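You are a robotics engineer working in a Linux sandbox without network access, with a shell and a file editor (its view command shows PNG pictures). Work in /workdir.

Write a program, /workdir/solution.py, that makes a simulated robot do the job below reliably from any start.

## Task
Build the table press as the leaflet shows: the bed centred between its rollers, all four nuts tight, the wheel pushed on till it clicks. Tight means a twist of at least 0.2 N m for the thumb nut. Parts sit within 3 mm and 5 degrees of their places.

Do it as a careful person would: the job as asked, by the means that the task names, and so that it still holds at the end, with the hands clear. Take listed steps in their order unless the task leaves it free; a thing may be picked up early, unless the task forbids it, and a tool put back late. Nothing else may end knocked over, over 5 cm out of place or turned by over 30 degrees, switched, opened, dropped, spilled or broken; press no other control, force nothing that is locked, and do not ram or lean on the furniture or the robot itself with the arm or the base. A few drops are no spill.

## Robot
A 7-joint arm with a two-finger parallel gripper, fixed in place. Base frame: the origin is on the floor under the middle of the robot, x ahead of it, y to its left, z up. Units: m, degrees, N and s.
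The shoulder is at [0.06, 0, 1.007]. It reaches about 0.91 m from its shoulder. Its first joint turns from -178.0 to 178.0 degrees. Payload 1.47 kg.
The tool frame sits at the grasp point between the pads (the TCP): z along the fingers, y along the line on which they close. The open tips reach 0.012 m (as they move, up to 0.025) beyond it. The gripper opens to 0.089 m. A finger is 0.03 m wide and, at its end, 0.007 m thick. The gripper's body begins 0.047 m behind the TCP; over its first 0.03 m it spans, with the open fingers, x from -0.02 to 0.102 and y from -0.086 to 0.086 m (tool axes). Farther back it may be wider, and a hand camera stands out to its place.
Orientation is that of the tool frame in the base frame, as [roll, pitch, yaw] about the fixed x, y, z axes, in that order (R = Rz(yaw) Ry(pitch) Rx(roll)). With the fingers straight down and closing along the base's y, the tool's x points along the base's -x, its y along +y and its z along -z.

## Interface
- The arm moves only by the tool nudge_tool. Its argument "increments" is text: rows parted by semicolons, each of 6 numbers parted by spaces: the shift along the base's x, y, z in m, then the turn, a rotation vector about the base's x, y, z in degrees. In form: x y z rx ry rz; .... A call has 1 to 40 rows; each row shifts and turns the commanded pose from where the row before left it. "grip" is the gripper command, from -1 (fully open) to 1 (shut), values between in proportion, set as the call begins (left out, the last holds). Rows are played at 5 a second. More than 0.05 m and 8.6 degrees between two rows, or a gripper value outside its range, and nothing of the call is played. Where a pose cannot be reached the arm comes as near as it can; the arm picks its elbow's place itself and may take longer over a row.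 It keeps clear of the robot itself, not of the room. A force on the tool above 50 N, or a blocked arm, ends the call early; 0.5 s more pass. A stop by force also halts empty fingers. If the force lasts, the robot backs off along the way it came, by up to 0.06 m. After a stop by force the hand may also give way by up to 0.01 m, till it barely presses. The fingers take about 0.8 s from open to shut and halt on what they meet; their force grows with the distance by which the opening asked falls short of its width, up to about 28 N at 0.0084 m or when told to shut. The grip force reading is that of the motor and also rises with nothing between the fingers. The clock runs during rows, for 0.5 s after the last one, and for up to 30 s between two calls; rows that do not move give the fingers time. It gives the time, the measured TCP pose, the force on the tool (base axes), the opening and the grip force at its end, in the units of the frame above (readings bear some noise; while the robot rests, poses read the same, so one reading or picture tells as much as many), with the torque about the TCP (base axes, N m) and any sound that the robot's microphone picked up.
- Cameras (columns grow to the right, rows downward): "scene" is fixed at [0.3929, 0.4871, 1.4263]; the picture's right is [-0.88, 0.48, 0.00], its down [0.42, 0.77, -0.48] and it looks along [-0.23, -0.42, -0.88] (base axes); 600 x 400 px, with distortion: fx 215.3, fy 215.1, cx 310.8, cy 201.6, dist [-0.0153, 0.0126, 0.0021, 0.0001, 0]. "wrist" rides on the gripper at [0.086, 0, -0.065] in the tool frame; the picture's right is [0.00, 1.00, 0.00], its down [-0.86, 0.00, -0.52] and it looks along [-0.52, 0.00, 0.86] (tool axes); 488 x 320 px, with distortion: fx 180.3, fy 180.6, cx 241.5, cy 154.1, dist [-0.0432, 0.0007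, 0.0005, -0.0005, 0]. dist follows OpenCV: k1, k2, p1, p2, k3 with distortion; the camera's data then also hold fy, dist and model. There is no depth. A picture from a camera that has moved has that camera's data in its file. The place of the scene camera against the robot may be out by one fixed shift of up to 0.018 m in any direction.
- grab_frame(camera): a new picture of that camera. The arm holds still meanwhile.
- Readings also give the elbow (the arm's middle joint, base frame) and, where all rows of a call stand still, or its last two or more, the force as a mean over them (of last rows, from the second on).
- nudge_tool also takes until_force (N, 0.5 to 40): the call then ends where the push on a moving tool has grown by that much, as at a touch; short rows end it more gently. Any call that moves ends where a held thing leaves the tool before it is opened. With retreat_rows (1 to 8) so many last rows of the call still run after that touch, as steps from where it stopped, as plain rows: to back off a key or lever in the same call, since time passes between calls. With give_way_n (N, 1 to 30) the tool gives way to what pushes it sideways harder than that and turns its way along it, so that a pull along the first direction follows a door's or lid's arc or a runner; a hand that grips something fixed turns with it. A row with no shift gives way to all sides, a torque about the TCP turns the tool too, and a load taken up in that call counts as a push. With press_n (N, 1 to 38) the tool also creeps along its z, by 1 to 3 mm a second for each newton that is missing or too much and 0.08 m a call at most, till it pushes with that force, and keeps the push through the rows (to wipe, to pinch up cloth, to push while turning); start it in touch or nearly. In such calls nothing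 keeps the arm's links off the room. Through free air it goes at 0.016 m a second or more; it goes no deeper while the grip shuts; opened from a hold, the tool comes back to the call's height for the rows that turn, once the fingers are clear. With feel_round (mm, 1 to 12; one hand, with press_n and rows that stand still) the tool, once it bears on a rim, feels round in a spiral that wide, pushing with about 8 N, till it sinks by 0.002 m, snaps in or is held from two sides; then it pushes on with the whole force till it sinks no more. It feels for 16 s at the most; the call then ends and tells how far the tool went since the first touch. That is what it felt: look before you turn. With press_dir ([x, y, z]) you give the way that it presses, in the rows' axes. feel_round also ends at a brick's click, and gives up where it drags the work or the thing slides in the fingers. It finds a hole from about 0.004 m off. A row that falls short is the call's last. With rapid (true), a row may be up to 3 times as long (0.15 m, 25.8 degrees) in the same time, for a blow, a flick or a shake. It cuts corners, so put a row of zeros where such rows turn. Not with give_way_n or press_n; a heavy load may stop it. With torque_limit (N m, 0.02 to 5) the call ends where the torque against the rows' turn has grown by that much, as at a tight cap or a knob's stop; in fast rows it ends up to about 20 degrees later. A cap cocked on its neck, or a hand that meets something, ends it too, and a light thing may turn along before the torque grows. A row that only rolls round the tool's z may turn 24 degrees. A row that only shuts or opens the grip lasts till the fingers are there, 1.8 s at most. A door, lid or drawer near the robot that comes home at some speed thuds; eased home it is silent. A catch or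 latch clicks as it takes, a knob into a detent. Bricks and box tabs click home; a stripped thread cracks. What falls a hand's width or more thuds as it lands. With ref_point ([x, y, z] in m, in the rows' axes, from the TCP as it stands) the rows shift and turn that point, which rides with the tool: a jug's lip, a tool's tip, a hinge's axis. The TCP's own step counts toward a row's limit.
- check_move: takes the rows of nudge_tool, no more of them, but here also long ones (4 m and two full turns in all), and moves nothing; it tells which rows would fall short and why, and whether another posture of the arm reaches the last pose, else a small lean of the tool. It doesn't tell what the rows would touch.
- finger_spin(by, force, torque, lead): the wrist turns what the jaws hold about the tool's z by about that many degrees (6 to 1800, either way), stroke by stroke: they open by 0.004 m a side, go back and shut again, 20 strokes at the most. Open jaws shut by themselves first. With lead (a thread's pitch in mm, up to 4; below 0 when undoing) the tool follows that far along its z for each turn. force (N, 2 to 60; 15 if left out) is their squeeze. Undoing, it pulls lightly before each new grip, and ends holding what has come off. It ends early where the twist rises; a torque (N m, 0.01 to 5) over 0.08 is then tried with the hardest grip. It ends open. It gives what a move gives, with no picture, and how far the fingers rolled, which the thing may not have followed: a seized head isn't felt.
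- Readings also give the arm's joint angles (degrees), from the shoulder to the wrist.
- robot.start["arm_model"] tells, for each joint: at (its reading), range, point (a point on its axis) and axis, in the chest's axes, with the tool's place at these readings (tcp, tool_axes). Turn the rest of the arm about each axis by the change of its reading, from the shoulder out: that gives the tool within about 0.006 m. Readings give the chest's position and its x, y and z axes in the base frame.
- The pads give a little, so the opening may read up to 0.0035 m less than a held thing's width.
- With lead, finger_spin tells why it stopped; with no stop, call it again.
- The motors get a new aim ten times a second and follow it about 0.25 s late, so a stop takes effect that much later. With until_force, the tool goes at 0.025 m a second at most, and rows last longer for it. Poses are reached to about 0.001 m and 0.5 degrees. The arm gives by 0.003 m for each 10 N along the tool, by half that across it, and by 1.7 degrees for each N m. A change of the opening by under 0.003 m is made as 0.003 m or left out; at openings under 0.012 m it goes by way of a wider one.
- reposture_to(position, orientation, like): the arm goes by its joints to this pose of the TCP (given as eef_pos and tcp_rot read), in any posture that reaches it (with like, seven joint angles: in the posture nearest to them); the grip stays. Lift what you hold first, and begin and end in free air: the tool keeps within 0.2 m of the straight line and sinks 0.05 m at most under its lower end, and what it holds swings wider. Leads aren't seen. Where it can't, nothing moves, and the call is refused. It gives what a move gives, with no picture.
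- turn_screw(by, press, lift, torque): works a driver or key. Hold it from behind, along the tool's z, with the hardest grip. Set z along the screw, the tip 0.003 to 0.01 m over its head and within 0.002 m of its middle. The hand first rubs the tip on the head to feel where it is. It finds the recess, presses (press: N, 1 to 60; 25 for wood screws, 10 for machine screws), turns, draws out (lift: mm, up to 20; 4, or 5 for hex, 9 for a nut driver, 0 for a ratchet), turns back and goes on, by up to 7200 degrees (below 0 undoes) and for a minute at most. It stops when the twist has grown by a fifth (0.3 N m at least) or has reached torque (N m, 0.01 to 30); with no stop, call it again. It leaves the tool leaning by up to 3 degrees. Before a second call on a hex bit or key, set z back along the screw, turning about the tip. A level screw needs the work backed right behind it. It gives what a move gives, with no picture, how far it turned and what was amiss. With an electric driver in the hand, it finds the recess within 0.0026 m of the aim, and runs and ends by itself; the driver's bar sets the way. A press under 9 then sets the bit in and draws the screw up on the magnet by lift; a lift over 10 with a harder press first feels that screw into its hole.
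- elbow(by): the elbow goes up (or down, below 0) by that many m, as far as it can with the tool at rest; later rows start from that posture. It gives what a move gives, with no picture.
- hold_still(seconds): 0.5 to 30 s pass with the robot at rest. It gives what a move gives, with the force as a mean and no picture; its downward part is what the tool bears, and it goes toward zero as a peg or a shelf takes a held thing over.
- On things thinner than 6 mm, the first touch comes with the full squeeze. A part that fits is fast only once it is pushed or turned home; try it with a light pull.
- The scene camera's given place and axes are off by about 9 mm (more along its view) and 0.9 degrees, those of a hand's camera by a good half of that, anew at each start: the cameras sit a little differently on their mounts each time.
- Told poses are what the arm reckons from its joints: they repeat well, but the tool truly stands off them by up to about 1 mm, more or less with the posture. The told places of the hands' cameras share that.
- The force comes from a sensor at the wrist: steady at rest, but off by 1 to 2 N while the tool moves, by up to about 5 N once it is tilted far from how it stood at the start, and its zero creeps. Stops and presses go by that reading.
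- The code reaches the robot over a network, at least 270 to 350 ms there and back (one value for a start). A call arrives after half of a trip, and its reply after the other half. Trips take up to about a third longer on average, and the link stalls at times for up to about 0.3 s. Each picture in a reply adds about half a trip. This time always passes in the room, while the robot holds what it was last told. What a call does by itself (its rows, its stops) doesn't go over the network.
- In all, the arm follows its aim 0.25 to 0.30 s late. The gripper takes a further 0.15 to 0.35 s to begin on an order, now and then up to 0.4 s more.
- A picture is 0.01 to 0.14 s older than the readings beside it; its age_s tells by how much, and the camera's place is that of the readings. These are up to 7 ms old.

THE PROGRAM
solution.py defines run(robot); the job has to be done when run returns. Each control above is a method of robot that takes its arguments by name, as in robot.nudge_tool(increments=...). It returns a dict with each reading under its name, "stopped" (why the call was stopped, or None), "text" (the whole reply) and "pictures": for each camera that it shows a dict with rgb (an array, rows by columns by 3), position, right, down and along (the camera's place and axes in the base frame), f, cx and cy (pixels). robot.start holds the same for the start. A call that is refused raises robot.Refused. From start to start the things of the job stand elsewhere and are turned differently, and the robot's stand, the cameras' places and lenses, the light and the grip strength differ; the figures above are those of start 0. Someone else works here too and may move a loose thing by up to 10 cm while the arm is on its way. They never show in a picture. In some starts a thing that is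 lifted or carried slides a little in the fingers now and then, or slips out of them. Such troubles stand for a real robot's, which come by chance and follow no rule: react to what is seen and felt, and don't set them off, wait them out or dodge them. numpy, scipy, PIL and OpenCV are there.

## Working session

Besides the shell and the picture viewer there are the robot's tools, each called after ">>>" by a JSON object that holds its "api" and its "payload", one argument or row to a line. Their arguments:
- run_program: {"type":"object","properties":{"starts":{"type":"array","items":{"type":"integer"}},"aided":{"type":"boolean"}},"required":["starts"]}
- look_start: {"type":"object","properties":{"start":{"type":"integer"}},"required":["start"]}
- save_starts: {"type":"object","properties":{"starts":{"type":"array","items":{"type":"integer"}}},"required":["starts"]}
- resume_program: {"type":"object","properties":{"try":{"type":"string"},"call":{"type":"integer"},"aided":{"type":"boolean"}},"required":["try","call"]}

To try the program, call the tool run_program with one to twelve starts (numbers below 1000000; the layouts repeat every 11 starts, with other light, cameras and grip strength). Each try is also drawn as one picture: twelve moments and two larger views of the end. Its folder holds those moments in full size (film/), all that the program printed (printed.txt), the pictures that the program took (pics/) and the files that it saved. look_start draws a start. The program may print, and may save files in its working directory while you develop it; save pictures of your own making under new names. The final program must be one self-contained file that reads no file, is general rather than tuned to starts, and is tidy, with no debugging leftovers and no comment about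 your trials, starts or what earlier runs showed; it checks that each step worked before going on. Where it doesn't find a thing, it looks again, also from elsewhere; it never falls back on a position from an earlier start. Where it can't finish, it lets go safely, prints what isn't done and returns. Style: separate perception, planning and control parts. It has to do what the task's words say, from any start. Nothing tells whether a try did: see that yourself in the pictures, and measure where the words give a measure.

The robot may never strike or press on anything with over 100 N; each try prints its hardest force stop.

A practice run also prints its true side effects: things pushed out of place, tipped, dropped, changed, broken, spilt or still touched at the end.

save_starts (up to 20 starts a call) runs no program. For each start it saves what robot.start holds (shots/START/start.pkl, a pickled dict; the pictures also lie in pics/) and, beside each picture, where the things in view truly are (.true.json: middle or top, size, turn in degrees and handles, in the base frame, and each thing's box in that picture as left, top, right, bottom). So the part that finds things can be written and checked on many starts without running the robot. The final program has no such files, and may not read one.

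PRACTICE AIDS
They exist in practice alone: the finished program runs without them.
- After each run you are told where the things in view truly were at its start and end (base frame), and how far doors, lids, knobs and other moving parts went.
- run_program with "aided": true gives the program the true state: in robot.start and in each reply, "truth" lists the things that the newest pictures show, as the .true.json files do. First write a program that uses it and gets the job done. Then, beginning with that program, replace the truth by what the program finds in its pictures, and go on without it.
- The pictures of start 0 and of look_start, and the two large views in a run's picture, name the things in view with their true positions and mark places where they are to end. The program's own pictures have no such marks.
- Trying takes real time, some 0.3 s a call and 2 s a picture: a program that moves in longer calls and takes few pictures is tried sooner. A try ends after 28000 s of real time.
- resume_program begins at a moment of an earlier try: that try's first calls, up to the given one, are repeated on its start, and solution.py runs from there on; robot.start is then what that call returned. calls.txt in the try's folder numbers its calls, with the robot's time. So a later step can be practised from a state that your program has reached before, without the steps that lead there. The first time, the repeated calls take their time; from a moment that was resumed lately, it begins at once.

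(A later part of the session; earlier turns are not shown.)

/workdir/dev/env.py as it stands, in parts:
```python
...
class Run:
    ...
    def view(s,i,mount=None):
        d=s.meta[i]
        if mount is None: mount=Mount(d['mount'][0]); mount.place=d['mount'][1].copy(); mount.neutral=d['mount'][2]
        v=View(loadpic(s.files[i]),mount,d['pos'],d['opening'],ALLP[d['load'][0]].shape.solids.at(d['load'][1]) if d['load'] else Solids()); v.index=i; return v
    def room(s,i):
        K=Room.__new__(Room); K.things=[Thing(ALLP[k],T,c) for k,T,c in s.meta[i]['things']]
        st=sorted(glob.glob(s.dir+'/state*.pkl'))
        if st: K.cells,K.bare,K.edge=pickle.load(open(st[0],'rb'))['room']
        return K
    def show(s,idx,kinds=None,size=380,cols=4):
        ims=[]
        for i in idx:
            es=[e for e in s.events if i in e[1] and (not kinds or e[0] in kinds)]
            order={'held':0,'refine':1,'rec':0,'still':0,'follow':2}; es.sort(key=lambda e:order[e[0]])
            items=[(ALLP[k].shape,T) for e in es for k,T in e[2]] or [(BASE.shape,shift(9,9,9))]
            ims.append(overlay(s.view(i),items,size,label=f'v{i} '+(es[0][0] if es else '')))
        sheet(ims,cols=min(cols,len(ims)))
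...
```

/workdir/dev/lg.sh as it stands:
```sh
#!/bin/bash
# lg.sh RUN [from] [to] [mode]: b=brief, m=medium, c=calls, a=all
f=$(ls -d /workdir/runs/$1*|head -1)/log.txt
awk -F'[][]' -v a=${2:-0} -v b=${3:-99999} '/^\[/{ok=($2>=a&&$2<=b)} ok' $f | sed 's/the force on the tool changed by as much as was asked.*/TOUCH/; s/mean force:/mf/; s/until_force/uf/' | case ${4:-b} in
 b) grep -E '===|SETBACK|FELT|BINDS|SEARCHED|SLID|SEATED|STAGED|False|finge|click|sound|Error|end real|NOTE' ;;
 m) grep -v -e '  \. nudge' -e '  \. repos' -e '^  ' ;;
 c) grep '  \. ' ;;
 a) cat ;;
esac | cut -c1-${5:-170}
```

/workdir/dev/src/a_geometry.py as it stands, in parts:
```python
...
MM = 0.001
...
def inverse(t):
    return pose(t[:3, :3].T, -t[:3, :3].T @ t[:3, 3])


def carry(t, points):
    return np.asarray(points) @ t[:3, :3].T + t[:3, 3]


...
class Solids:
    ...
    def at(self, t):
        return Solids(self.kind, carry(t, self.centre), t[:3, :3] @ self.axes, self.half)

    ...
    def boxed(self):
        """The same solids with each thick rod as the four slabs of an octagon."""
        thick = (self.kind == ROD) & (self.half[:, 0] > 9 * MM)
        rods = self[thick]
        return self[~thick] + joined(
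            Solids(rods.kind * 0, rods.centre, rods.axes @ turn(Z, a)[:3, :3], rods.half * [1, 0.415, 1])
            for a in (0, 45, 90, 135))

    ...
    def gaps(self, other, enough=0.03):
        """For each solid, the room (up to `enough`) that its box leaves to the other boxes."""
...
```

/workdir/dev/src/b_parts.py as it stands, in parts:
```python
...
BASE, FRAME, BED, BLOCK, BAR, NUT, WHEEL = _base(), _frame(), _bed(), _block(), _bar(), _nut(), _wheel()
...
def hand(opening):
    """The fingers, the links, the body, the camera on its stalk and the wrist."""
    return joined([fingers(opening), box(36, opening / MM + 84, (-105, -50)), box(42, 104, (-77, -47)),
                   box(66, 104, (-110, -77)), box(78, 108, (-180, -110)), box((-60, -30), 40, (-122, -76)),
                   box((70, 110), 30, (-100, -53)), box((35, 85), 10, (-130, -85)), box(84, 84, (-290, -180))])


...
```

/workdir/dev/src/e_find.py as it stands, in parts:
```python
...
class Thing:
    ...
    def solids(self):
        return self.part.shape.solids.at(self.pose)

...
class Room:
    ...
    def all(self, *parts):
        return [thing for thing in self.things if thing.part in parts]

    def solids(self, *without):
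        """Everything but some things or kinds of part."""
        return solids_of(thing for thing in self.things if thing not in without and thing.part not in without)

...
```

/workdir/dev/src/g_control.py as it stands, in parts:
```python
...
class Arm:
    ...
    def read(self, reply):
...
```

>>> {"api": "run_program", "payload": {
  "starts": [1,3,4,5,6,7,8,9]
}}

```text
start 1: the program ran to its end; ended at 1841 s after 653 calls; force stops 0; side effects: none; picture: runs/019_start1/film.png
truly, at the start (base frame, m): press base middle [0.382, 0.274, 0.805], turned -133.0 degrees; side frame middle [-0.022, 0.542, 0.785], turned -59.0 degrees; side frame middle [0.182, 0.764, 0.785], turned 34.0 degrees; bare roller middle [0.489, 0.041, 0.764], turned 45.0 degrees; felted roller middle [0.546, 0.083, 0.764], turned 45.0 degrees; press bed middle [0.211, 0.496, 0.772], turned -45.0 degrees; bearing block middle [0.374, 0.084, 0.752], turned 31.0 degrees; bridge bar middle [0.093, 0.377, 0.758], turned -123.0 degrees; bearing block middle [0.692, 0.237, 0.752], turned 66.0 degrees; bridge bar middle [0.354, 0.454, 0.759], turned 154.0 degrees; thumb nut middle [0.625, 0.191, 0.755], turned -168.0 degrees; thumb nut middle [0.59, 0.155, 0.755], turned 62.0 degrees; thumb nut middle [0.615, 0.103, 0.755], turned -45.0 degrees; thumb nut middle [0.665, 0.054, 0.755], turned -45.0 degrees; star wheel middle [0.699, 0.138, 0.765], turned -45.0 degrees; roller board middle [0.585, 0.108, 0.747], turned -45.0 degrees
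truly, at the end (base frame, m): press base middle [0.382, 0.274, 0.805], turned -133.0 degrees; side frame middle [0.423, 0.318, 0.801], turned -132.0 degrees; side frame middle [0.342, 0.229, 0.801], turned 48.0 degrees; bare roller middle [0.383, 0.274, 0.778], turned 138.0 degrees; felted roller middle [0.376, 0.266, 0.816], turned -42.0 degrees; press bed middle [0.384, 0.274, 0.806], turned -132.0 degrees; bearing block middle [0.427, 0.322, 0.834], turned -132.0 degrees; bridge bar middle [0.337, 0.226, 0.859], turned 47.0 degrees; bearing block middle [0.337, 0.225, 0.834], turned 48.0 degrees; bridge bar middle [0.425, 0.322, 0.859], turned -133.0 degrees; thumb nut middle [0.625, 0.191, 0.755], turned -168.0 degrees; thumb nut middle [0.59, 0.155, 0.755], turned 62.0 degrees; thumb nut middle [0.615, 0.103, 0.755], turned -45.0 degrees; thumb nut middle [0.665, 0.054, 0.755], turned -45.0 degrees; star wheel middle [0.69, -0.131, 0.757], turned 75.0 degrees; roller board middle [0.585, 0.108, 0.747], turned -45.0 degrees
Setback: no clear way for the hand.
Setback: no clear way for the hand.
Setback: no clear way for the hand.
Setback: no clear way for the hand.
Setback: no clear way for the hand.
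Setback: no clear way for the hand.
Setback: no clear way for the hand.
EXC Setback('the star wheel would not go on')

start 3: the program ran to its end; ended at 1400 s after 502 calls; force stops 0; side effects: none; picture: runs/019_start3/film.png
truly, at the start (base frame, m): press base middle [0.495, 0.33, 0.805], turned 47.0 degrees; side frame middle [0.157, 0.702, 0.785], turned -58.0 degrees; side frame middle [0.31, 0.682, 0.792], turned -69.0 degrees; bare roller middle [0.56, 0.041, 0.764], turned 45.0 degrees; felted roller middle [0.616, 0.083, 0.764], turned 45.0 degrees; press bed middle [0.267, 0.482, 0.772], turned -47.0 degrees; bearing block middle [0.593, 0.253, 0.751], turned 135.0 degrees; bridge bar middle [0.321, 0.327, 0.748], turned -44.0 degrees; bearing block middle [0.76, 0.279, 0.751], turned -118.0 degrees; bridge bar middle [0.419, 0.483, 0.761], turned 135.0 degrees; thumb nut middle [0.685, 0.217, 0.755], turned 50.0 degrees; thumb nut middle [0.645, 0.161, 0.755], turned -45.0 degrees; thumb nut middle [0.686, 0.103, 0.755], turned -45.0 degrees; thumb nut middle [0.735, 0.054, 0.755], turned -45.0 degrees; star wheel middle [0.77, 0.138, 0.765], turned -45.0 degrees; frame board middle [0.259, 0.49, 0.753], turned -47.0 degrees
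truly, at the end (base frame, m): press base middle [0.461, 0.307, 0.805], turned 73.0 degrees; side frame middle [0.479, 0.364, 0.801], turned -107.0 degrees; side frame middle [0.443, 0.249, 0.801], turned 73.0 degrees; bare roller middle [0.461, 0.307, 0.778], turned -17.0 degrees; felted roller middle [0.464, 0.315, 0.816], turned 163.0 degrees; press bed middle [0.462, 0.308, 0.806], turned -107.0 degrees; bearing block middle [0.441, 0.243, 0.834], turned 73.0 degrees; bridge bar middle [0.441, 0.244, 0.859], turned 73.0 degrees; bearing block middle [0.481, 0.369, 0.834], turned -107.0 degrees; bridge bar middle [0.482, 0.37, 0.859], turned 73.0 degrees; star wheel middle [0.49, 0.399, 0.816], turned -17.0 degrees; press leaflet middle [0.612, 0.573, 0.873], turned -44.0 degrees; frame board middle [0.259, 0.49, 0.753], turned -47.0 degrees; roller board middle [0.656, 0.108, 0.747], turned -45.0 degrees
Setback: the bridge bar slipped out of the fingers.
BUILT

start 4: the program ran to its end; ended at 1131 s after 421 calls; force stops 0; side effects: none; picture: runs/019_start4/film.png
truly, at the start (base frame, m): press base middle [0.47, 0.348, 0.805], turned -122.0 degrees; side frame middle [0.029, 0.584, 0.785], turned -11.0 degrees; side frame middle [0.073, 0.696, 0.785], turned 47.0 degrees; bare roller middle [0.524, 0.076, 0.764], turned 45.0 degrees; felted roller middle [0.581, 0.119, 0.764], turned 45.0 degrees; press bed middle [0.247, 0.531, 0.772], turned -45.0 degrees; bearing block middle [0.582, 0.271, 0.759], turned -131.0 degrees; bridge bar middle [0.264, 0.407, 0.761], turned -45.0 degrees; bearing block middle [0.824, 0.332, 0.751], turned 110.0 degrees; bridge bar middle [0.392, 0.486, 0.758], turned 120.0 degrees; thumb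 nut middle [0.663, 0.25, 0.755], turned -45.0 degrees; thumb nut middle [0.61, 0.197, 0.755], turned -45.0 degrees; thumb nut middle [0.651, 0.139, 0.755], turned -45.0 degrees; thumb nut middle [0.7, 0.089, 0.755], turned -45.0 degrees; star wheel middle [0.735, 0.173, 0.765], turned -45.0 degrees
truly, at the end (base frame, m): press base middle [0.47, 0.348, 0.805], turned -122.0 degrees; side frame middle [0.503, 0.4, 0.801], turned -122.0 degrees; side frame middle [0.439, 0.296, 0.801], turned 58.0 degrees; bare roller middle [0.471, 0.349, 0.778], turned -32.0 degrees; felted roller middle [0.466, 0.34, 0.816], turned -32.0 degrees; press bed middle [0.468, 0.349, 0.806], turned -121.0 degrees; bearing block middle [0.506, 0.404, 0.834], turned -122.0 degrees; bridge bar middle [0.436, 0.292, 0.859], turned -122.0 degrees; bearing block middle [0.436, 0.291, 0.834], turned 58.0 degrees; bridge bar middle [0.505, 0.404, 0.859], turned 58.0 degrees; thumb nut middle [0.663, 0.25, 0.755], turned -45.0 degrees; thumb nut middle [0.61, 0.197, 0.755], turned -45.0 degrees; thumb nut middle [0.651, 0.139, 0.755], turned -45.0 degrees; thumb nut middle [0.7, 0.089, 0.755], turned -45.0 degrees; star wheel middle [0.42, 0.266, 0.816], turned 148.0 degrees; roller board middle [0.62, 0.144, 0.747], turned -45.0 degrees
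BUILT

start 5: the program ran to its end; ended at 1544 s after 543 calls; force stops 0; side effects: none; picture: runs/019_start5/film.png
truly, at the start (base frame, m): press base middle [0.454, 0.394, 0.805], turned -142.0 degrees; side frame middle [0.037, 0.673, 0.789], turned -176.0 degrees; side frame middle [0.217, 0.778, 0.791], turned 115.0 degrees; bare roller middle [0.489, 0.112, 0.764], turned 45.0 degrees; felted roller middle [0.546, 0.154, 0.764], turned 45.0 degrees; press bed middle [0.194, 0.564, 0.772], turned -44.0 degrees; bearing block middle [0.639, 0.046, 0.759], turned 128.0 degrees; bridge bar middle [0.214, 0.441, 0.761], turned -44.0 degrees; bearing block middle [0.731, 0.366, 0.751], turned -137.0 degrees; bridge bar middle [0.34, 0.532, 0.76], turned 6.0 degrees; thumb nut middle [0.621, 0.267, 0.755], turned 75.0 degrees; thumb nut middle [0.574, 0.232, 0.755], turned -45.0 degrees; thumb nut middle [0.615, 0.174, 0.755], turned -45.0 degrees; thumb nut middle [0.665, 0.125, 0.755], turned -45.0 degrees; star wheel middle [0.699, 0.209, 0.765], turned -45.0 degrees
truly, at the end (base frame, m): press base middle [0.454, 0.394, 0.805], turned -142.0 degrees; side frame middle [0.407, 0.356, 0.801], turned 38.0 degrees; side frame middle [0.503, 0.432, 0.801], turned -142.0 degrees; felted roller middle [0.448, 0.389, 0.816], turned -52.0 degrees; press bed middle [0.456, 0.394, 0.806], turned -141.0 degrees; bearing block middle [0.403, 0.353, 0.834], turned 38.0 degrees; bridge bar middle [0.402, 0.354, 0.859], turned -142.0 degrees; bearing block middle [0.507, 0.436, 0.834], turned -142.0 degrees; bridge bar middle [0.506, 0.435, 0.859], turned -142.0 degrees; thumb nut middle [0.621, 0.267, 0.755], turned 75.0 degrees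; thumb nut middle [0.574, 0.232, 0.755], turned -45.0 degrees; thumb nut middle [0.615, 0.174, 0.755], turned -45.0 degrees; thumb nut middle [0.665, 0.124, 0.755], turned -45.0 degrees; star wheel middle [0.379, 0.335, 0.816], turned -52.0 degrees; roller board middle [0.585, 0.179, 0.747], turned -45.0 degrees; press leaflet middle [0.555, 0.621, 0.873], turned -45.0 degrees
Setback: the side frame sits 3.1 mm and 0.5 degrees off its seat.
Setback: the bed sits 2.7 mm and 0.5 degrees off its seat.
BUILT

start 6: the program ran to its end; ended at 737 s after 269 calls; force stops 0; side effects: none; picture: runs/019_start6/film.png
truly, at the start (base frame, m): press base middle [0.376, 0.379, 0.805], turned 9.0 degrees; side frame middle [0.039, 0.698, 0.785], turned -37.0 degrees; side frame middle [0.163, 0.767, 0.79], turned 7.0 degrees; bare roller middle [0.454, 0.076, 0.764], turned 45.0 degrees; felted roller middle [0.51, 0.119, 0.764], turned 45.0 degrees; press bed middle [0.176, 0.531, 0.772], turned -45.0 degrees; bearing block middle [0.484, 0.287, 0.752], turned 102.0 degrees; bridge bar middle [0.146, 0.343, 0.761], turned -31.0 degrees; bearing block middle [0.655, 0.335, 0.751], turned -96.0 degrees; bridge bar middle [0.3, 0.513, 0.761], turned -45.0 degrees; thumb nut middle [0.592, 0.25, 0.755], turned -45.0 degrees; thumb nut middle [0.531, 0.203, 0.755], turned 42.0 degrees; thumb nut middle [0.58, 0.139, 0.755], turned -45.0 degrees; thumb nut middle [0.629, 0.089, 0.755], turned -45.0 degrees; star wheel middle [0.655, 0.178, 0.765], turned 69.0 degrees; press leaflet middle [0.538, 0.583, 0.873], turned -44.0 degrees
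truly, at the end (base frame, m): press base middle [0.376, 0.379, 0.805], turned 9.0 degrees; side frame middle [0.436, 0.388, 0.801], turned -171.0 degrees; side frame middle [0.317, 0.369, 0.801], turned 9.0 degrees; felted roller middle [0.387, 0.38, 0.816], turned 99.0 degrees; press bed middle [0.378, 0.38, 0.806], turned -171.0 degrees; bearing block middle [0.484, 0.287, 0.752], turned 101.0 degrees; bridge bar middle [0.146, 0.343, 0.761], turned -31.0 degrees; bearing block middle [0.312, 0.369, 0.834], turned 9.0 degrees; bridge bar middle [0.3, 0.513, 0.761], turned -45.0 degrees; thumb nut middle [0.592, 0.249, 0.755], turned -45.0 degrees; thumb nut middle [0.531, 0.203, 0.755], turned 42.0 degrees; thumb nut middle [0.58, 0.138, 0.755], turned -45.0 degrees; thumb nut middle [0.629, 0.089, 0.755], turned -45.0 degrees; star wheel middle [0.655, 0.178, 0.765], turned 69.0 degrees; frame board middle [0.168, 0.539, 0.753], turned -45.0 degrees; press leaflet middle [0.538, 0.583, 0.873], turned -44.0 degrees
EXC ValueError('cannot reshape array of size 0 into shape (0,newaxis,3)')

start 7: the program ran to its end; ended at 1394 s after 482 calls; force stops 0; side effects: none; picture: runs/019_start7/film.png
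truly, at the start (base frame, m): press base middle [0.372, 0.358, 0.805], turned 41.0 degrees; side frame middle [-0.052, 0.589, 0.785], turned -101.0 degrees; side frame middle [0.131, 0.833, 0.785], turned 124.0 degrees; bare roller middle [0.437, 0.082, 0.764], turned 44.0 degrees; felted roller middle [0.495, 0.124, 0.764], turned 44.0 degrees; press bed middle [0.176, 0.531, 0.772], turned -45.0 degrees; bearing block middle [0.52, 0.25, 0.759], turned -3.0 degrees; bridge bar middle [0.142, 0.315, 0.748], turned -126.0 degrees; bearing block middle [0.709, 0.357, 0.751], turned -56.0 degrees; bridge bar middle [0.329, 0.528, 0.761], turned 120.0 degrees; thumb nut middle [0.578, 0.253, 0.755], turned -46.0 degrees; thumb nut middle [0.527, 0.177, 0.755], turned 56.0 degrees; thumb nut middle [0.582, 0.132, 0.755], turned 43.0 degrees; thumb nut middle [0.613, 0.092, 0.755], turned -46.0 degrees; star wheel middle [0.649, 0.176, 0.765], turned -46.0 degrees; frame board middle [0.167, 0.54, 0.753], turned -45.0 degrees
truly, at the end (base frame, m): press base middle [0.344, 0.326, 0.805], turned 17.0 degrees; side frame middle [0.285, 0.308, 0.801], turned 17.0 degrees; side frame middle [0.402, 0.344, 0.801], turned -163.0 degrees; felted roller middle [0.352, 0.329, 0.816], turned 107.0 degrees; press bed middle [0.345, 0.326, 0.806], turned -163.0 degrees; bearing block middle [0.28, 0.307, 0.834], turned 17.0 degrees; bridge bar middle [0.281, 0.307, 0.859], turned 18.0 degrees; bearing block middle [0.407, 0.346, 0.834], turned 17.0 degrees; bridge bar middle [0.406, 0.346, 0.859], turned -162.0 degrees; thumb nut middle [0.578, 0.253, 0.755], turned -46.0 degrees; thumb nut middle [0.527, 0.177, 0.755], turned 56.0 degrees; thumb nut middle [0.582, 0.132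, 0.755], turned 43.0 degrees; thumb nut middle [0.613, 0.092, 0.755], turned -46.0 degrees; star wheel middle [0.435, 0.354, 0.816], turned -78.0 degrees; press leaflet middle [0.526, 0.574, 0.873], turned -44.0 degrees; roller board middle [0.534, 0.148, 0.747], turned -46.0 degrees
Setback: the bearing block has been moved.
BUILT

start 8: the program ran to its end; ended at 1458 s after 515 calls; force stops 0; side effects: none; picture: runs/019_start8/film.png
truly, at the start (base frame, m): press base middle [0.499, 0.431, 0.805], turned -134.0 degrees; side frame middle [0.037, 0.66, 0.785], turned -124.0 degrees; side frame middle [0.189, 0.656, 0.793], turned 98.0 degrees; bare roller middle [0.548, 0.118, 0.764], turned 44.0 degrees; felted roller middle [0.605, 0.16, 0.764], turned 44.0 degrees; press bed middle [0.28, 0.561, 0.772], turned -46.0 degrees; bearing block middle [0.637, 0.021, 0.759], turned -70.0 degrees; bridge bar middle [0.285, 0.403, 0.761], turned 124.0 degrees; bearing block middle [0.774, 0.407, 0.751], turned -5.0 degrees; bridge bar middle [0.403, 0.541, 0.761], turned -46.0 degrees; thumb nut middle [0.688, 0.29, 0.755], turned -46.0 degrees; thumb nut middle [0.635, 0.237, 0.755], turned -46.0 degrees; thumb nut middle [0.675, 0.179, 0.755], turned -46.0 degrees; thumb nut middle [0.724, 0.129, 0.755], turned -46.0 degrees; star wheel middle [0.759, 0.212, 0.765], turned -46.0 degrees
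truly, at the end (base frame, m): press base middle [0.499, 0.431, 0.805], turned -134.0 degrees; side frame middle [0.458, 0.387, 0.801], turned 46.0 degrees; side frame middle [0.541, 0.475, 0.801], turned -134.0 degrees; bare roller middle [0.501, 0.432, 0.778], turned 136.0 degrees; felted roller middle [0.493, 0.425, 0.816], turned -44.0 degrees; press bed middle [0.501, 0.433, 0.806], turned -134.0 degrees; bearing block middle [0.454, 0.383, 0.834], turned -134.0 degrees; bridge bar middle [0.544, 0.48, 0.859], turned -134.0 degrees; bearing block middle [0.545, 0.48, 0.834], turned 46.0 degrees; bridge bar middle [0.452, 0.384, 0.859], turned -134.0 degrees; thumb nut middle [0.688, 0.29, 0.755], turned -46.0 degrees; thumb nut middle [0.635, 0.237, 0.755], turned -46.0 degrees; thumb nut middle [0.675, 0.179, 0.755], turned -46.0 degrees; thumb nut middle [0.724, 0.129, 0.755], turned -46.0 degrees; star wheel middle [0.433, 0.362, 0.816], turned 136.0 degrees; frame board middle [0.271, 0.569, 0.753], turned -46.0 degrees
Setback: the fingers met something beside the bridge bar.
Setback: the fingers met something beside the bridge bar.
Setback: the fingers met something beside the bridge bar.
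BUILT

start 9: the program ran to its end; ended at 1213 s after 438 calls; force stops 0; side effects: none; picture: runs/019_start9/film.png
truly, at the start (base frame, m): press base middle [0.44, 0.444, 0.805], turned -145.0 degrees; side frame middle [0.1, 0.587, 0.793], turned -39.0 degrees; side frame middle [0.107, 0.747, 0.785], turned 109.0 degrees; bare roller middle [0.513, 0.142, 0.764], turned 48.0 degrees; felted roller middle [0.568, 0.188, 0.764], turned 48.0 degrees; press bed middle [0.247, 0.602, 0.772], turned -45.0 degrees; bearing block middle [0.44, 0.266, 0.751], turned -115.0 degrees; bridge bar middle [0.213, 0.44, 0.761], turned 146.0 degrees; bearing block middle [0.643, 0.383, 0.759], turned -146.0 degrees; bridge bar middle [0.37, 0.584, 0.761], turned -45.0 degrees; thumb nut middle [0.642, 0.323, 0.755], turned -42.0 degrees; thumb nut middle [0.592, 0.267, 0.755], turned -42.0 degrees; thumb nut middle [0.636, 0.212, 0.755], turned -42.0 degrees; thumb nut middle [0.688, 0.165, 0.755], turned -42.0 degrees; star wheel middle [0.718, 0.251, 0.765], turned -42.0 degrees; roller board middle [0.605, 0.215, 0.747], turned -42.0 degrees
truly, at the end (base frame, m): press base middle [0.44, 0.444, 0.805], turned -145.0 degrees; side frame middle [0.49, 0.479, 0.801], turned -145.0 degrees; side frame middle [0.39, 0.41, 0.801], turned 35.0 degrees; felted roller middle [0.433, 0.439, 0.816], turned -55.0 degrees; press bed middle [0.441, 0.446, 0.806], turned -145.0 degrees; bearing block middle [0.495, 0.482, 0.834], turned -145.0 degrees; bridge bar middle [0.386, 0.407, 0.859], turned -145.0 degrees; bearing block middle [0.386, 0.407, 0.834], turned -145.0 degrees; bridge bar middle [0.495, 0.482, 0.859], turned 35.0 degrees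; thumb nut middle [0.642, 0.324, 0.755], turned -42.0 degrees; star wheel middle [0.361, 0.389, 0.816], turned -55.0 degrees; frame board middle [0.238, 0.61, 0.753], turned -45.0 degrees; press leaflet middle [0.613, 0.62, 0.873], turned -44.0 degrees; roller board middle [0.605, 0.215, 0.747], turned -42.0 degrees
BUILT
```

```bash
cd /workdir/dev; for s in 1 3 4 5 6 7 8 9; do echo "--- $s"; grep -E "SEATED" ../runs/019_start$s/log.txt | sed 's/.*SEATED //; s/side frame/fr/; s/ roller//; s/bearing //; s/bridge //; s/star //; s/ ang//; s/  */ /g; s/\[ /[/' | tr '\n' ' '; echo; ./lg.sh 019_start$s 0 9999 b 130| grep -v -e SEATED -e '===' -e 'follow' ; done
```

```text
--- 1
fr [-0.3 0.2 1. ] 0.4 fr [-0.9 0.1 0.8] 0.2 bare [-1.5 1.1 0.9] 0.1 bed [-1.3 1.4 0.6] 0.2 felted [-0.9 0.7 1.8] 0.3 block [0. 0.4 1.5] 1.7 block [0.2 -0.6 2.2] 3.3 bar [0.2 -0.6 0.5] 0.9 bar [-0.7 -0.9 0.3] 0.7 
[101] BINDS
[104] BINDS
[151] FELT True after 4 taps; shift in tool [1.73 0.59 2.64]
[152] BINDS
[226] BINDS
[267] BINDS
[309] FELT True after 2 taps; shift in tool [-0.87  0.73  3.  ]
[312] FELT True after 1 taps; shift in tool [-0.76  0.74  3.22]
[353] FELT True after 3 taps; shift in tool [-0.1   0.06  3.3 ]
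[398] FELT True after 5 taps; shift in tool [-0.6  -0.42  2.85]
[417] recognise star wheel False v98,99,100 score -0.40 at [700.04 135.5  764.77] up [ 0.01 -0.01  1.  ] moved [0. 0. 0.]
[432] SEARCHED star wheel [700.04 135.5  764.77] -> star wheel [669.96 144.45 764.9 ]
[450] SETBACK no clear way for the hand
[486] SETBACK no clear way for the hand
[517] SETBACK no clear way for the hand
[550] SETBACK no clear way for the hand
[581] SETBACK no clear way for the hand
[612] SETBACK no clear way for the hand
[645] SETBACK no clear way for the hand
[653] SETBACK the star wheel would not go on
[653] Error Traceback (most recent call last):
[653] end real 1939s cpu 130s
--- 3
fr [0.5 0.2 1.5] 0.5 fr [-0.2 -0.5 1.4] 0.6 bare [0.2 -0.2 0.4] 0.6 bed [0.5 -0.4 0.1] 0.3 felted [-0.5 -1. 1.8] 0.5 block [0.2 -0. 2.2] 1.8 block [0.2 -0.6 1.1] 2.1 bar [-0.5 0.7 0.1] 0.6 bar [0.1 -0.3 0.1] 2.1 wheel [-0.7 -0.6 0.6] 0.3 
[66] NOTE drag [-45.  -0.  -0.  -0.   0.  27.]
[103] BINDS
[106] BINDS
[109] BINDS
[112] BINDS
[182] held v49 sup 0.72 n 155 SLID d [-1.92  0.26  9.91] [-0.94  0.61  0.31]
[199] FELT True after 6 taps; shift in tool [-2.57 -0.07  3.76]
[269] BINDS
[326] plan bridge bar STAGED cost 2.7 w26 tip [-1.  0. 13.] lean 0/0 10.2s
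[375] FELT True after 3 taps; shift in tool [ 0.64 -0.35  3.08]
[401] SETBACK the bridge bar slipped out of the fingers
[418] SEARCHED bridge bar [418.53 483.62 790.75] -> bridge bar [419.28 482.19 760.31]
[449] BINDS
[502] end real 1666s cpu 154s
--- 4
fr [-0.5 0.3 1.1] 0.4 fr [-0. 0.1 0.3] 0.4 bare [-1.6 0.2 0.2] 0.3 bed [-0.5 -2.2 -0. ] 0.9 felted [-0.8 0.8 1.2] 0.1 block [-0.7 0.7 1. ] 1.7 block [-0.5 -0.3 0.6] 3.0 bar [-0.5 0. 0.6] 0.9 bar [-0.2 0. -0.1] 0.3 wheel [-0.6 0.6 0.2] 0.1 
[106] BINDS
[254] FELT True after 2 taps; shift in tool [-0.78  0.1   3.7 ]
[292] BINDS
[363] BINDS
[366] BINDS
[369] BINDS
[421] end real 1352s cpu 110s
--- 5
fr [-0.5 -0.2 2.1] 0.4 fr [-0.4 0.5 1.3] 0.1 bare [-2. 0.6 0.5] 0.3 bed [-1. 1.5 0.5] 0.5 felted [-1.4 0.1 1.1] 0.2 block [-0.4 0.5 1.1] 0.8 block [-0.2 0.5 1. ] 1.4 bar [-0.2 0.3 0.6] 2.1 bar [-0. -0.3 0.4] 0.5 wheel [-1.3 -0.3 0.9] 0.2 
[77] FELT True after 4 taps; shift in tool [ 3.17 -0.62  1.53]
[79] BINDS
[82] BINDS
[85] BINDS
[99] SETBACK the side frame sits 3.1 mm and 0.5 degrees off its seat
[131] BINDS
[134] BINDS
[173] BINDS
[176] BINDS
[216] FELT True after 1 taps; shift in tool [1.07 0.27 3.23]
[261] SETBACK the bed sits 2.7 mm and 0.5 degrees off its seat
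[343] plan bearing block STAGED cost 0.9 w22 tip [1. 0. 9.] lean 15/15 15.8s
[543] end real 1729s cpu 123s
--- 6
fr [0.7 0.3 0.5] 0.6 fr [0.1 0.2 0.9] 0.2 bare [1.1 0.1 0.5] 0.1 bed [1.5 0.9 0.4] 0.3 felted [0.6 0.2 1.3] 0.2 block [0.5 0.1 1. ] 0.8 
[70] BINDS
[73] BINDS
[83] SETBACK the robot refused a move (row 1 steps farther than a row can; nothing moved)
[258] FELT True after 2 taps; shift in tool [-0.82  0.09  3.4 ]
[268] Error Traceback (most recent call last):
    tools = viewpoints(arm.model, arm.mount, point, span, hand(WIDEST) + fingers(arm.opening), obstacles(self.room), count)
ValueError: cannot reshape array of size 0 into shape (0,newaxis,3)
[268] end real 917s cpu 95s
--- 7
fr [0.1 -0.3 0.3] 1.0 fr [0.8 -0.3 0.6] 0.4 bare [0.6 -0.8 0.7] 0.2 bed [2.3 -0.6 0.2] 0.7 felted [0.7 0. 1.9] 0.4 block [0. 0.1 0.7] 2.9 block [1.6 -0.8 0.2] 1.6 bar [0.3 0.2 -0.5] 1.1 bar [0.3 0.4 -0.1] 2.0 wheel [0.6 -0. 1.2] 0.3 
[69] BINDS
[72] BINDS
[77] NOTE drag [-45.   0.   0.   0.  -0. -27.]
[121] BINDS
[124] BINDS
[233] BINDS
[275] FELT True after 2 taps; shift in tool [-0.15 -0.24  3.2 ]
[299] SETBACK the bearing block has been moved
[350] plan bridge bar STAGED cost 2.8 w26 tip [ 0. -0. 13.] lean 15/15 11.9s
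[431] BINDS
[468] held v114 sup 0.70 n 169 SLID d [ 1.38 -0.62 -2.28] [ 0.07 -2.76  0.14]
[482] end real 1630s cpu 147s
--- 8
fr [-0.1 0.5 0.9] 0.4 fr [-0.3 -0.4 0.2] 0.5 bare [-1. 0.8 -0.1] 0.3 bed [-1.2 0.7 -0. ] 0.4 felted [-0.7 0.2 0.2] 0.3 block [-0.1 0.5 0. ] 0.6 block [0.4 0.8 0.4] 2.6 bar [-0.2 -0.1 -0.7] 0.9 bar [0. -0.9 0.2] 1.0 wheel [-0.5 0.2 0.5] 0.2 
[120] FELT True after 5 taps; shift in tool [-0.91  0.49  3.4 ]
[122] BINDS
[125] BINDS
[254] plan bearing block STAGED cost 5.3 w32 tip [-1. -1. 11.] lean 30/30 14.7s
[356] SETBACK the fingers met something beside the bridge bar
[409] SETBACK the fingers met something beside the bridge bar
[428] SETBACK the fingers met something beside the bridge bar
[461] BINDS
[464] BINDS
[515] end real 1647s cpu 126s
--- 9
fr [-0.4 0.2 1.5] 0.4 fr [-0.6 -0.4 1.2] 0.2 bare [-1.5 -0.1 0.5] 0.3 bed [-1.4 -0.7 0.8] 0.3 felted [-0.8 -0.1 1. ] 0.6 block [0.2 0.5 1. ] 0.9 block [-0.4 0.3 0.9] 1.6 bar [-0.9 0.2 0.2] 0.6 bar [-0.5 0.3 0.2] 0.7 wheel [-1. -0. 0.4] 0.2 
[105] held v31 sup 0.82 n 182 SLID d [ 1.9  -0.21  2.67] [ 0.42 -0.27 -0.28]
[111] BINDS
[150] FELT True after 1 taps; shift in tool [0.4  0.29 2.59]
[188] BINDS
[302] BINDS
[344] BINDS
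[347] BINDS
[351] BINDS
[438] end real 1396s cpu 110s
```

```bash
cd /workdir/dev; echo "--- 6"; ./lg.sh 019_start6 74 86 a 200; ./lg.sh 019_start6 260 270 a 200 | tail -22;  echo "--- 8"; ./lg.sh 019_start8 345 357 a 200;  ./lg.sh 019_start8 358 440 m 160 | grep -v -e refine -e follow
```

```text
--- 6
[74]   . nudge 4 {} t199 [310.7 363.8 946.1] F [ 0.   0.8 -3.6] M [-0.02 -0.04 -0.01] w16.0 j3 26 j7 -86 mf [-0.02, 1.21, -3.74]
[75]   . nudge 2 {} t200 [310.7 363.8 946.1] F [-0.1  0.9 -3.6] M [-0.02 -0.06 -0.03] w16.0 j3 26 j7 -86 
[76]   . nudge 40 {'uf': 11} t209 [310.5 363.9 866.2] F [ 0.   0.5 -3.4] M [-0.06  0.    0.  ] w16.0 j3 28 j7 -97 
[77]   . nudge 9 {'uf': 11} t212 [310.8 363.7 850. ] F [-0.3  0.9 -3.6] M [-0.06  0.03  0.  ] w16.0 j3 28 j7 -100 
[78]   . nudge 7 {'uf': 11} t214 [311.3 363.5 846.6] F [-1.8  0.3  2.4] M [0.21 0.21 0.02] w16.0 j3 28 j7 -101 
[78] slid in True side frame end off goal (base axes) [1.05 0.05 0.54] ang 0.6
[79]   . nudge 1 {'grip': 0.438} t220 [311.2 363.2 846.5] F [-0.2  0.5 -0.3] M [-0.04 -0.03 -0.01] w25.0 j3 28 j7 -101 mf [-0.25, 0.47, -0.66]
[80]   . nudge 12 {'uf': 12} t223 [315.3 337.9 886.7] F [-0.1  0.7 -0.6] M [-0.04 -0.01 -0.01] w25.0 j3 25 j7 -97 
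[81]   . nudge 5 {} t225 [315.7 337.7 934.8] F [-0.1  0.7 -0.6] M [-0.04 -0.01  0.  ] w25.0 j3 24 j7 -90 
[82]   . nudge 18 {} t230 [264.4 363.6 938.7] F [ 0.2 -0.3  0.4] M [0.05 0.09 0.04] w25.0 j3 59 j7 -66 
[83]   . repos 1 {} t232 [264.6 363.8 978.6] F [ 0.1 -0.3  0.6] M [0.05 0.09 0.04] w25.0 j3 2 j7 -46 
[83] SETBACK the robot refused a move (row 1 steps farther than a row can; nothing moved)
[84]   . nudge 36 {} t240 [324.5 367.8 931.2] F [ 0.2  0.  -0.1] M [-0.01  0.03  0.  ] w25.0 j3 -0 j7 59 
[85]   . nudge 1 {'grip': -1.0} t242 [324.5 367.7 931.2] F [ 0.1  0.  -0.2] M [0. 0. 0.] w88.9 j3 -0 j7 59 mf [0.18, -0.02, -0.16]
[86] follow v24 True [ 0.35  0.09  0.19  0.33 -0.07 -0.32] z 740.1
[86] refine side frame v24 sup 0.82 off [0.93 0.54 0.58] -> [0.68 0.25 0.51] ang 0.6
[86] refine side frame v24 sup 0.82 off [0.93 0.54 0.99] -> [0.73 0.24 0.63] ang 0.6
[86] SEATED side frame [0.7 0.3 0.5] ang 0.6
[86] === seat 1 side frame real 425s cpu 66s
  File "solution.py", line 1969, in fetch
    thing = self.choose(seat.part, thing)
  File "solution.py", line 1890, in choose
    if not self.confirm(thing):
           ~~~~~~~~~~~~^^^^^^^
  File "solution.py", line 1859, in confirm
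    views = self.look_at(thing.middle, 0.09 + 1.2 * thing.part.shape.radius, 3)
  File "solution.py", line 1823, in look_at
    tools = viewpoints(arm.model, arm.mount, point, span, hand(WIDEST) + fingers(arm.opening), obstacles(self.room), count)
  File "solution.py", line 1319, in viewpoints
    good = good[arm.forearm_room(angles[good], others) > 0.022]
                ~~~~~~~~~~~~~~~~^^^^^^^^^^^^^^^^^^^^^^
  File "solution.py", line 1234, in forearm_room
    return room_left(box(100, 100, (-380, 0)) + box(110, 150, 110), wrists, others)
  File "solution.py", line 1179, in room_left
    return solids.at_each(poses).gaps(others, enough).reshape(len(poses), -1).min(1)
           ~~~~~~~~~~~~~~~~~~~~~~~~~~^^^^^^^^^^^^^^^^
  File "solution.py", line 184, in gaps
    local = (self.centre @ np.hstack([*other.axes, np.zeros((3, 0))])).reshape(len(self), -1, 3)
ValueError: cannot reshape array of size 0 into shape (0,newaxis,3)

[268] end real 917s cpu 95s
--- 8
[345]   . nudge 20 {} t962 [395.4 551.6 933. ] F [ 0.3  0.  -0.2] M [-0.02  0.01 -0.01] w88.9 j3 19 j7 -98 
[346]   . nudge 7 {'uf': 12} t967 [395.4 552.4 835.4] F [0.4 0.  0. ] M [-0.01  0.05 -0.01] w88.9 j3 16 j7 -94 
[348]   . nudge 23 {'uf': 12} t973 [368.5 536.8 828.8] F [ 0.2  0.3 -0.1] M [-0.05  0.01 -0.04] w88.9 j3 3 j7 -5 
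[350]   . nudge 24 {'uf': 12} t979 [380.6 548.1 833.7] F [0.1 0.3 0.5] M [-0.05  0.   -0.02] w88.9 j3 -2 j7 61 
[351] recognise bridge bar True v84,85,86 score 0.67 at [402.47 540.26 760.35] up [-0.  0.  1.] moved [ 0.51 -1.02 -0.25]
[351] plan bridge bar final cost 0.9 w16 tip [0. 0. 2.] lean 0/0 2.4s
[352]   . nudge 1 {'grip': 0.46} t984 [380.6 548.1 833.7] F [-0.1  0.3  0.5] M [-0.07 -0.03 -0.02] w23.6 j3 -2 j7 61 mf [-0.02, 0.37, 0.46]
[353]   . nudge 13 {'uf': 12} t988 [402.9 540.6 825.1] F [-0.3  0.3  0.6] M [-0.05 -0.06 -0.01] w23.6 j3 7 j7 16 
[354] still_there v87 [-0.06  0.13 -0.03 -0.04  0.02  0.01]
[355]   . nudge 3 {'uf': 6} t990 [402.5 540.3 804.9] F [-0.4  0.2  0.7] M [-0.05 -0.07 -0.02] w23.6 j3 7 j7 16 
[356]   . nudge 16 {'uf': 5} t994 [402.5 540.3 780.6] F [-0.5  0.4  0.7] M [-0.08 -0.07 -0.01] w23.6 j3 6 j7 16 stopped in row 14: TOUCH
[356] SETBACK the fingers met something beside the bridge bar
[357]   . nudge 11 {'uf': 12} t997 [402.3 540.4 830.8] F [-0.1  0.3  0.3] M [-0.06 -0.03 -0.01] w23.6 j3 7 j7 16 
[371] recognise bridge bar True v90,91,92 score 0.65 at [284.33 401.76 760.53] up [-0.  0.  1.] moved [ 0.04 -1.02 -0.31]
[371] plan bridge bar final cost 1.1 w16 tip [0. 0. 2.] lean 0/0 0.3s
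[374] still_there v93 [-0.13  0.06 -0.01 -0.   -0.03 -0.15]
[380] held v94 sup 0.80 n 167  d [-0.44  0.32 -0.4 ] [-0.07 -0.1  -0.29]
[384] held v95 sup 0.74 n 165  d [-0.39  0.24 -0.42] [-0.03 -0.2  -0.33]
[386] held v96 sup 0.77 n 164  d [-0.35  0.21 -0.46] [-0.08 -0.08 -0.29]
[391] slid in True bridge bar end off goal (base axes) [ 0.06 -0.12  0.09] ang 0.2
[398] SEATED bridge bar [-0.2 -0.1 -0.7] ang 0.9
[398] === seat 8 bridge bar real 1252s cpu 114s
[404] recognise bridge bar True v99,100,101 score 0.72 at [402.26 540.34 760.49] up [-0.  0.  1.] moved [-0.15  0.21  0.18]
[404] plan bridge bar final cost 1.7 w16 tip [ 0. -6.  6.] lean 15/15 1.2s
[407] still_there v102 [-0.05  0.33 -0.01  0.02 -0.02 -0.04]
[409] SETBACK the fingers met something beside the bridge bar
[423] recognise bridge bar True v105,106,107 score 0.69 at [402.31 540.23 760.22] up [-0.  0.  1.] moved [ 0.24  0.15 -0.26]
[423] plan bridge bar final cost 1.8 w16 tip [ 0. -9.  6.] lean 15/15 1.3s
[426] still_there v108 [ 0.18  0.12 -0.04  0.03  0.03 -0.1 ]
[428] SETBACK the fingers met something beside the bridge bar
```

```bash
cd /workdir/dev; cat > t15.py <<'E'
exec(open('/workdir/dev/env.py').read())
R=Run('019_start8'); R.show([84,85,86,87,90,91,92,93],size=400)
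R=Run('019_start6'); K=R.room(len(R.meta)-1)
for t in K.all(BLOCK,NUT): print(t.part.name,t.middle*1e3,t.score)
E
python3 t15.py; ./lg.sh 019_start8 428 470 m 160 | grep -v -e refine -e follow
```

```text
thumb nut [629.5055  88.871  755.972 ] 0.7997412889357864
thumb nut [592.3477 249.2415 755.71  ] 0.7809293155234903
thumb nut [579.6978 138.0785 755.5228] 0.7572925339255556
thumb nut [531.2819 202.5776 755.6924] 0.7550432272661705
bearing block [311.001  367.4302 833.8577] 1.5792874562220187
bearing block [779.596  580.5472 750.8155] 0
[428] SETBACK the fingers met something beside the bridge bar
[442] recognise bridge bar True v111,112,113 score 0.70 at [402.37 540.35 760.3 ] up [ 0. -0.  1.] moved [-0.15  0.18  0.12]
[442] plan bridge bar final cost 2.9 w15 tip [-0.  0. 14.] lean 0/0 1.7s
[445] still_there v114 [ 0.21  0.03  0.1  -0.02 -0.08 -0.06]
[451] held v115 sup 0.86 n 202  d [-0.19 -0.14 -0.36] [ 0.22 -0.12  0.02]
[455] held v116 sup 0.88 n 203  d [-0.18 -0.09 -0.37] [ 0.1  -0.27 -0.03]
[457] held v117 sup 0.86 n 203  d [-0.2  -0.13 -0.29] [ 0.23 -0.29  0.03]
[461] BINDS
[464] BINDS
[468] slid in True bridge bar end off goal (base axes) [-0.03  0.2  -0.92] ang 0.3
```

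View /workdir/pics/a.png

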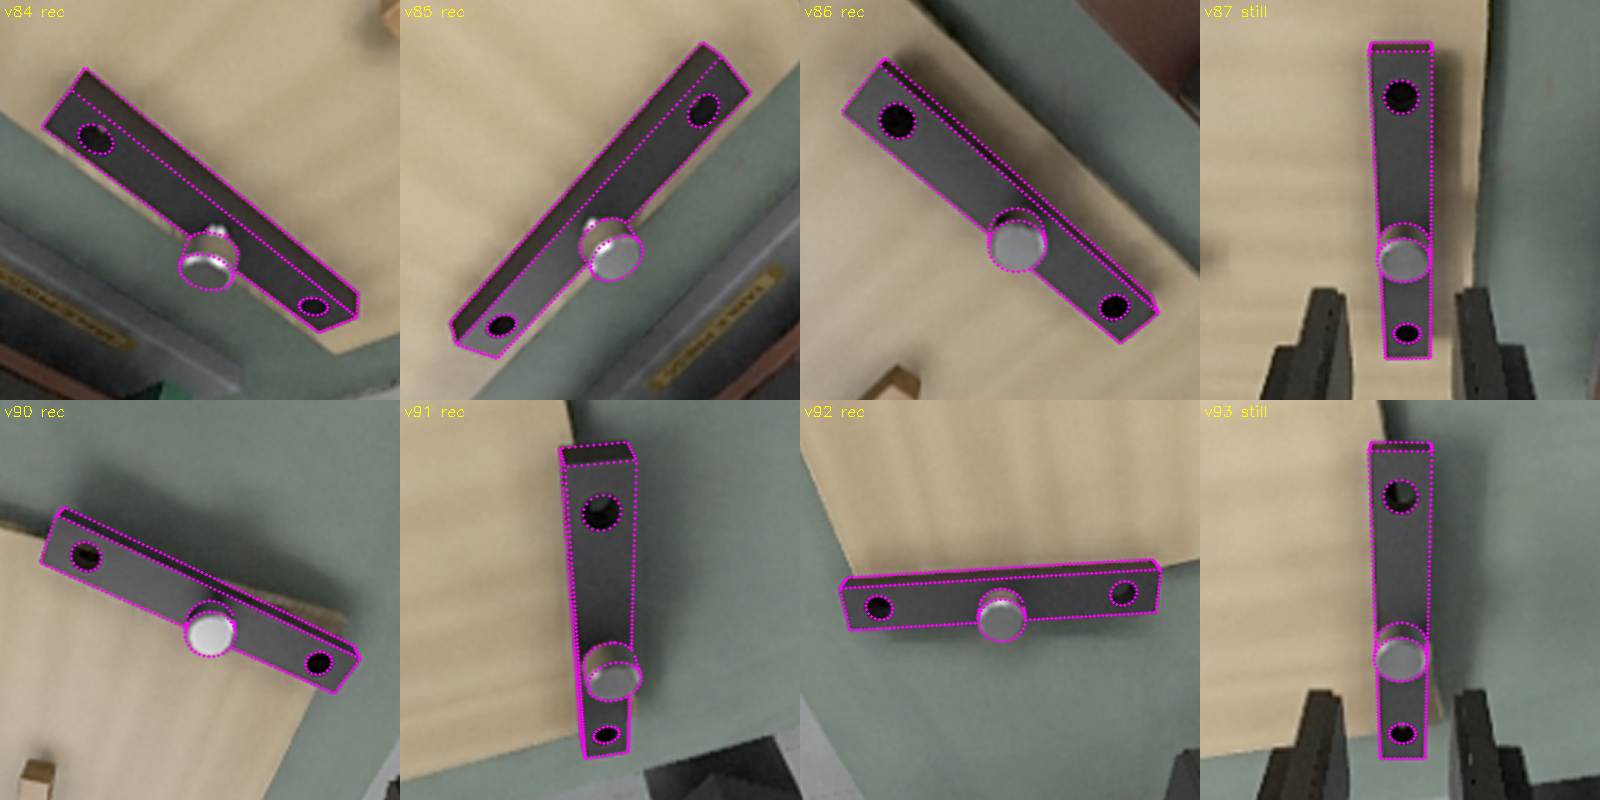

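```bash
cd /workdir/dev; cat > t15.py <<'E'
exec(open('/workdir/dev/env.py').read())
R=Run('019_start8')
for i,p in ((87,[402.5,540.3,780.6]),(102,None),(108,None)):
    K=R.room(i); v=R.view(i); T=v.tool.copy()
    c=R.meta[i]['call']; l=[l for l in open(R.dir+'/log.txt') if l.startswith('[%d]   .'%(c+2))][0]; print(l[:170].strip())
    p=np.array(l.split('[')[2].split(']')[0].split(),float); T[:3,3]=p*MM
    H=hand(0.0236).at(T)
    for t in K.things:
        g=H.gaps(t.solids.boxed())
        if g.min()<0.02: print('   ',t.part.name,g.argmin(),(g*1e3).round().astype(int), 'mid in tool',carry(inverse(T),t.middle)*1e3)
E
python3 t15.py; ./lg.sh 019_start6 0 40 m 400 | grep stock;  ./lg.sh 019_start6 0 270 m 150 | grep "recognise bear"
```

```text
[356]   . nudge 16 {'until_force': 5} t994 [402.5 540.3 780.6] F [-0.5  0.4  0.7] M [-0.08 -0.07 -0.01] w23.6 j3 6 j7 16 stopped in row 14: the force on the tool changed
    board 1 [ 8  8 22 22 30 30 30 30 30 30 30 30 30 30 30 30] mid in tool [ -74.7995 -112.8611   36.9146]
    bed 6 [30 30 28 30 18 30  5 30 14 11 30 30 30 30 30 30] mid in tool [ -6.7534 145.8653 -24.4526]
    bridge bar 1 [ 4  4  4  4 22 22 30 30 30 30 30 30 30 30 30 30] mid in tool [ 0.0629 -0.0315 20.2544]
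[409]   . nudge 16 {'until_force': 5} t1142 [401.5 539.6 782.9] F [-0.2  1.2  0.5] M [-0.16 -0.01 -0.04] w23.6 j3 4 j7 24 stopped in row 14: the force on the tool changed
    board 1 [ 7  7 21 20 30 30 30 30 30 30 30 30 30 30 30 30] mid in tool [ -80.8745 -113.0133   18.2684]
    bed 6 [30 30 29 30 19 30  5 30 10  7 30 30 30 30 30 30] mid in tool [ -0.5806 146.3812 -22.5233]
    bridge bar 1 [ 4  4  4  4 22 22 30 30 30 30 30 30 30 30 30 30] mid in tool [-4.7174 -0.1255 21.9342]
[428]   . nudge 17 {'until_force': 5} t1203 [401.  541.2 782. ] F [-1.2  0.2  1.8] M [ 0.01 -0.18  0.01] w23.6 j3 9 j7 15 stopped in row 17: the force on the tool changed
    board 0 [ 6  6 20 20 30 30 30 30 30 30 30 30 30 30 30 30] mid in tool [ -60.9718 -111.7663   56.0793]
    bed 6 [30 30 30 30 20 30  5 30 13 10 30 30 30 30 30 30] mid in tool [-13.2778 147.5094 -20.859 ]
    bridge bar 0 [ 2  5  3  6 21 21 30 30 30 30 30 30 30 30 30 30] mid in tool [ 5.9105  1.6421 20.9598]
[19] stock True leaflet 0.52 [523 567] | base 0.51 [376 378] | board 0.84 [549 143] | board 0.66 [167 539] | bed 0.78 [176 531] | frame 0.70 [ 39 698] | frame 0.65 [163 766] | wheel 0.64 [655 178] | roller 0.45 [510 117] | roller 0.58 [454  76] | bar 0.59 [300 513] | bar 0.57 [146 342] | nut 0.80 [630  89] | nut 0.78 [592 249] | nut 0.76 [580 138] | nut 0.76 [531 203] | block 0.51 [655 334] | bloc
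[236] recognise bearing block True v61,62,63 score 0.58 at [654.66 335.2  750.92] up [ 0. -0.  1.] moved [-0.78  0.84 -0.55]
```

```bash
cd /workdir/runs/019_start8; ls . film | head -40; python3 -c "
from PIL import Image
import glob
for f in sorted(glob.glob('film/*'))[:3]: print(f,Image.open(f).size)"
```

```text
.:
calls.txt
film
film.png
log.txt
pics
printed.txt
solution.py
state0.pkl
state1.pkl
state13.pkl
state2.pkl
state3.pkl
state4.pkl
state5.pkl
state6.pkl
state7.pkl
state8.pkl
state9.pkl
views.pkl

film:
00_0s.png
01_70s.png
02_112s.png
03_168s.png
04_242s.png
05_336s.png
06_475s.png
07_652s.png
08_902s.png
09_1061s.png
10_1248s.png
11_1458s.png
film/00_0s.png (640, 400)
film/01_70s.png (640, 400)
film/02_112s.png (640, 400)
```

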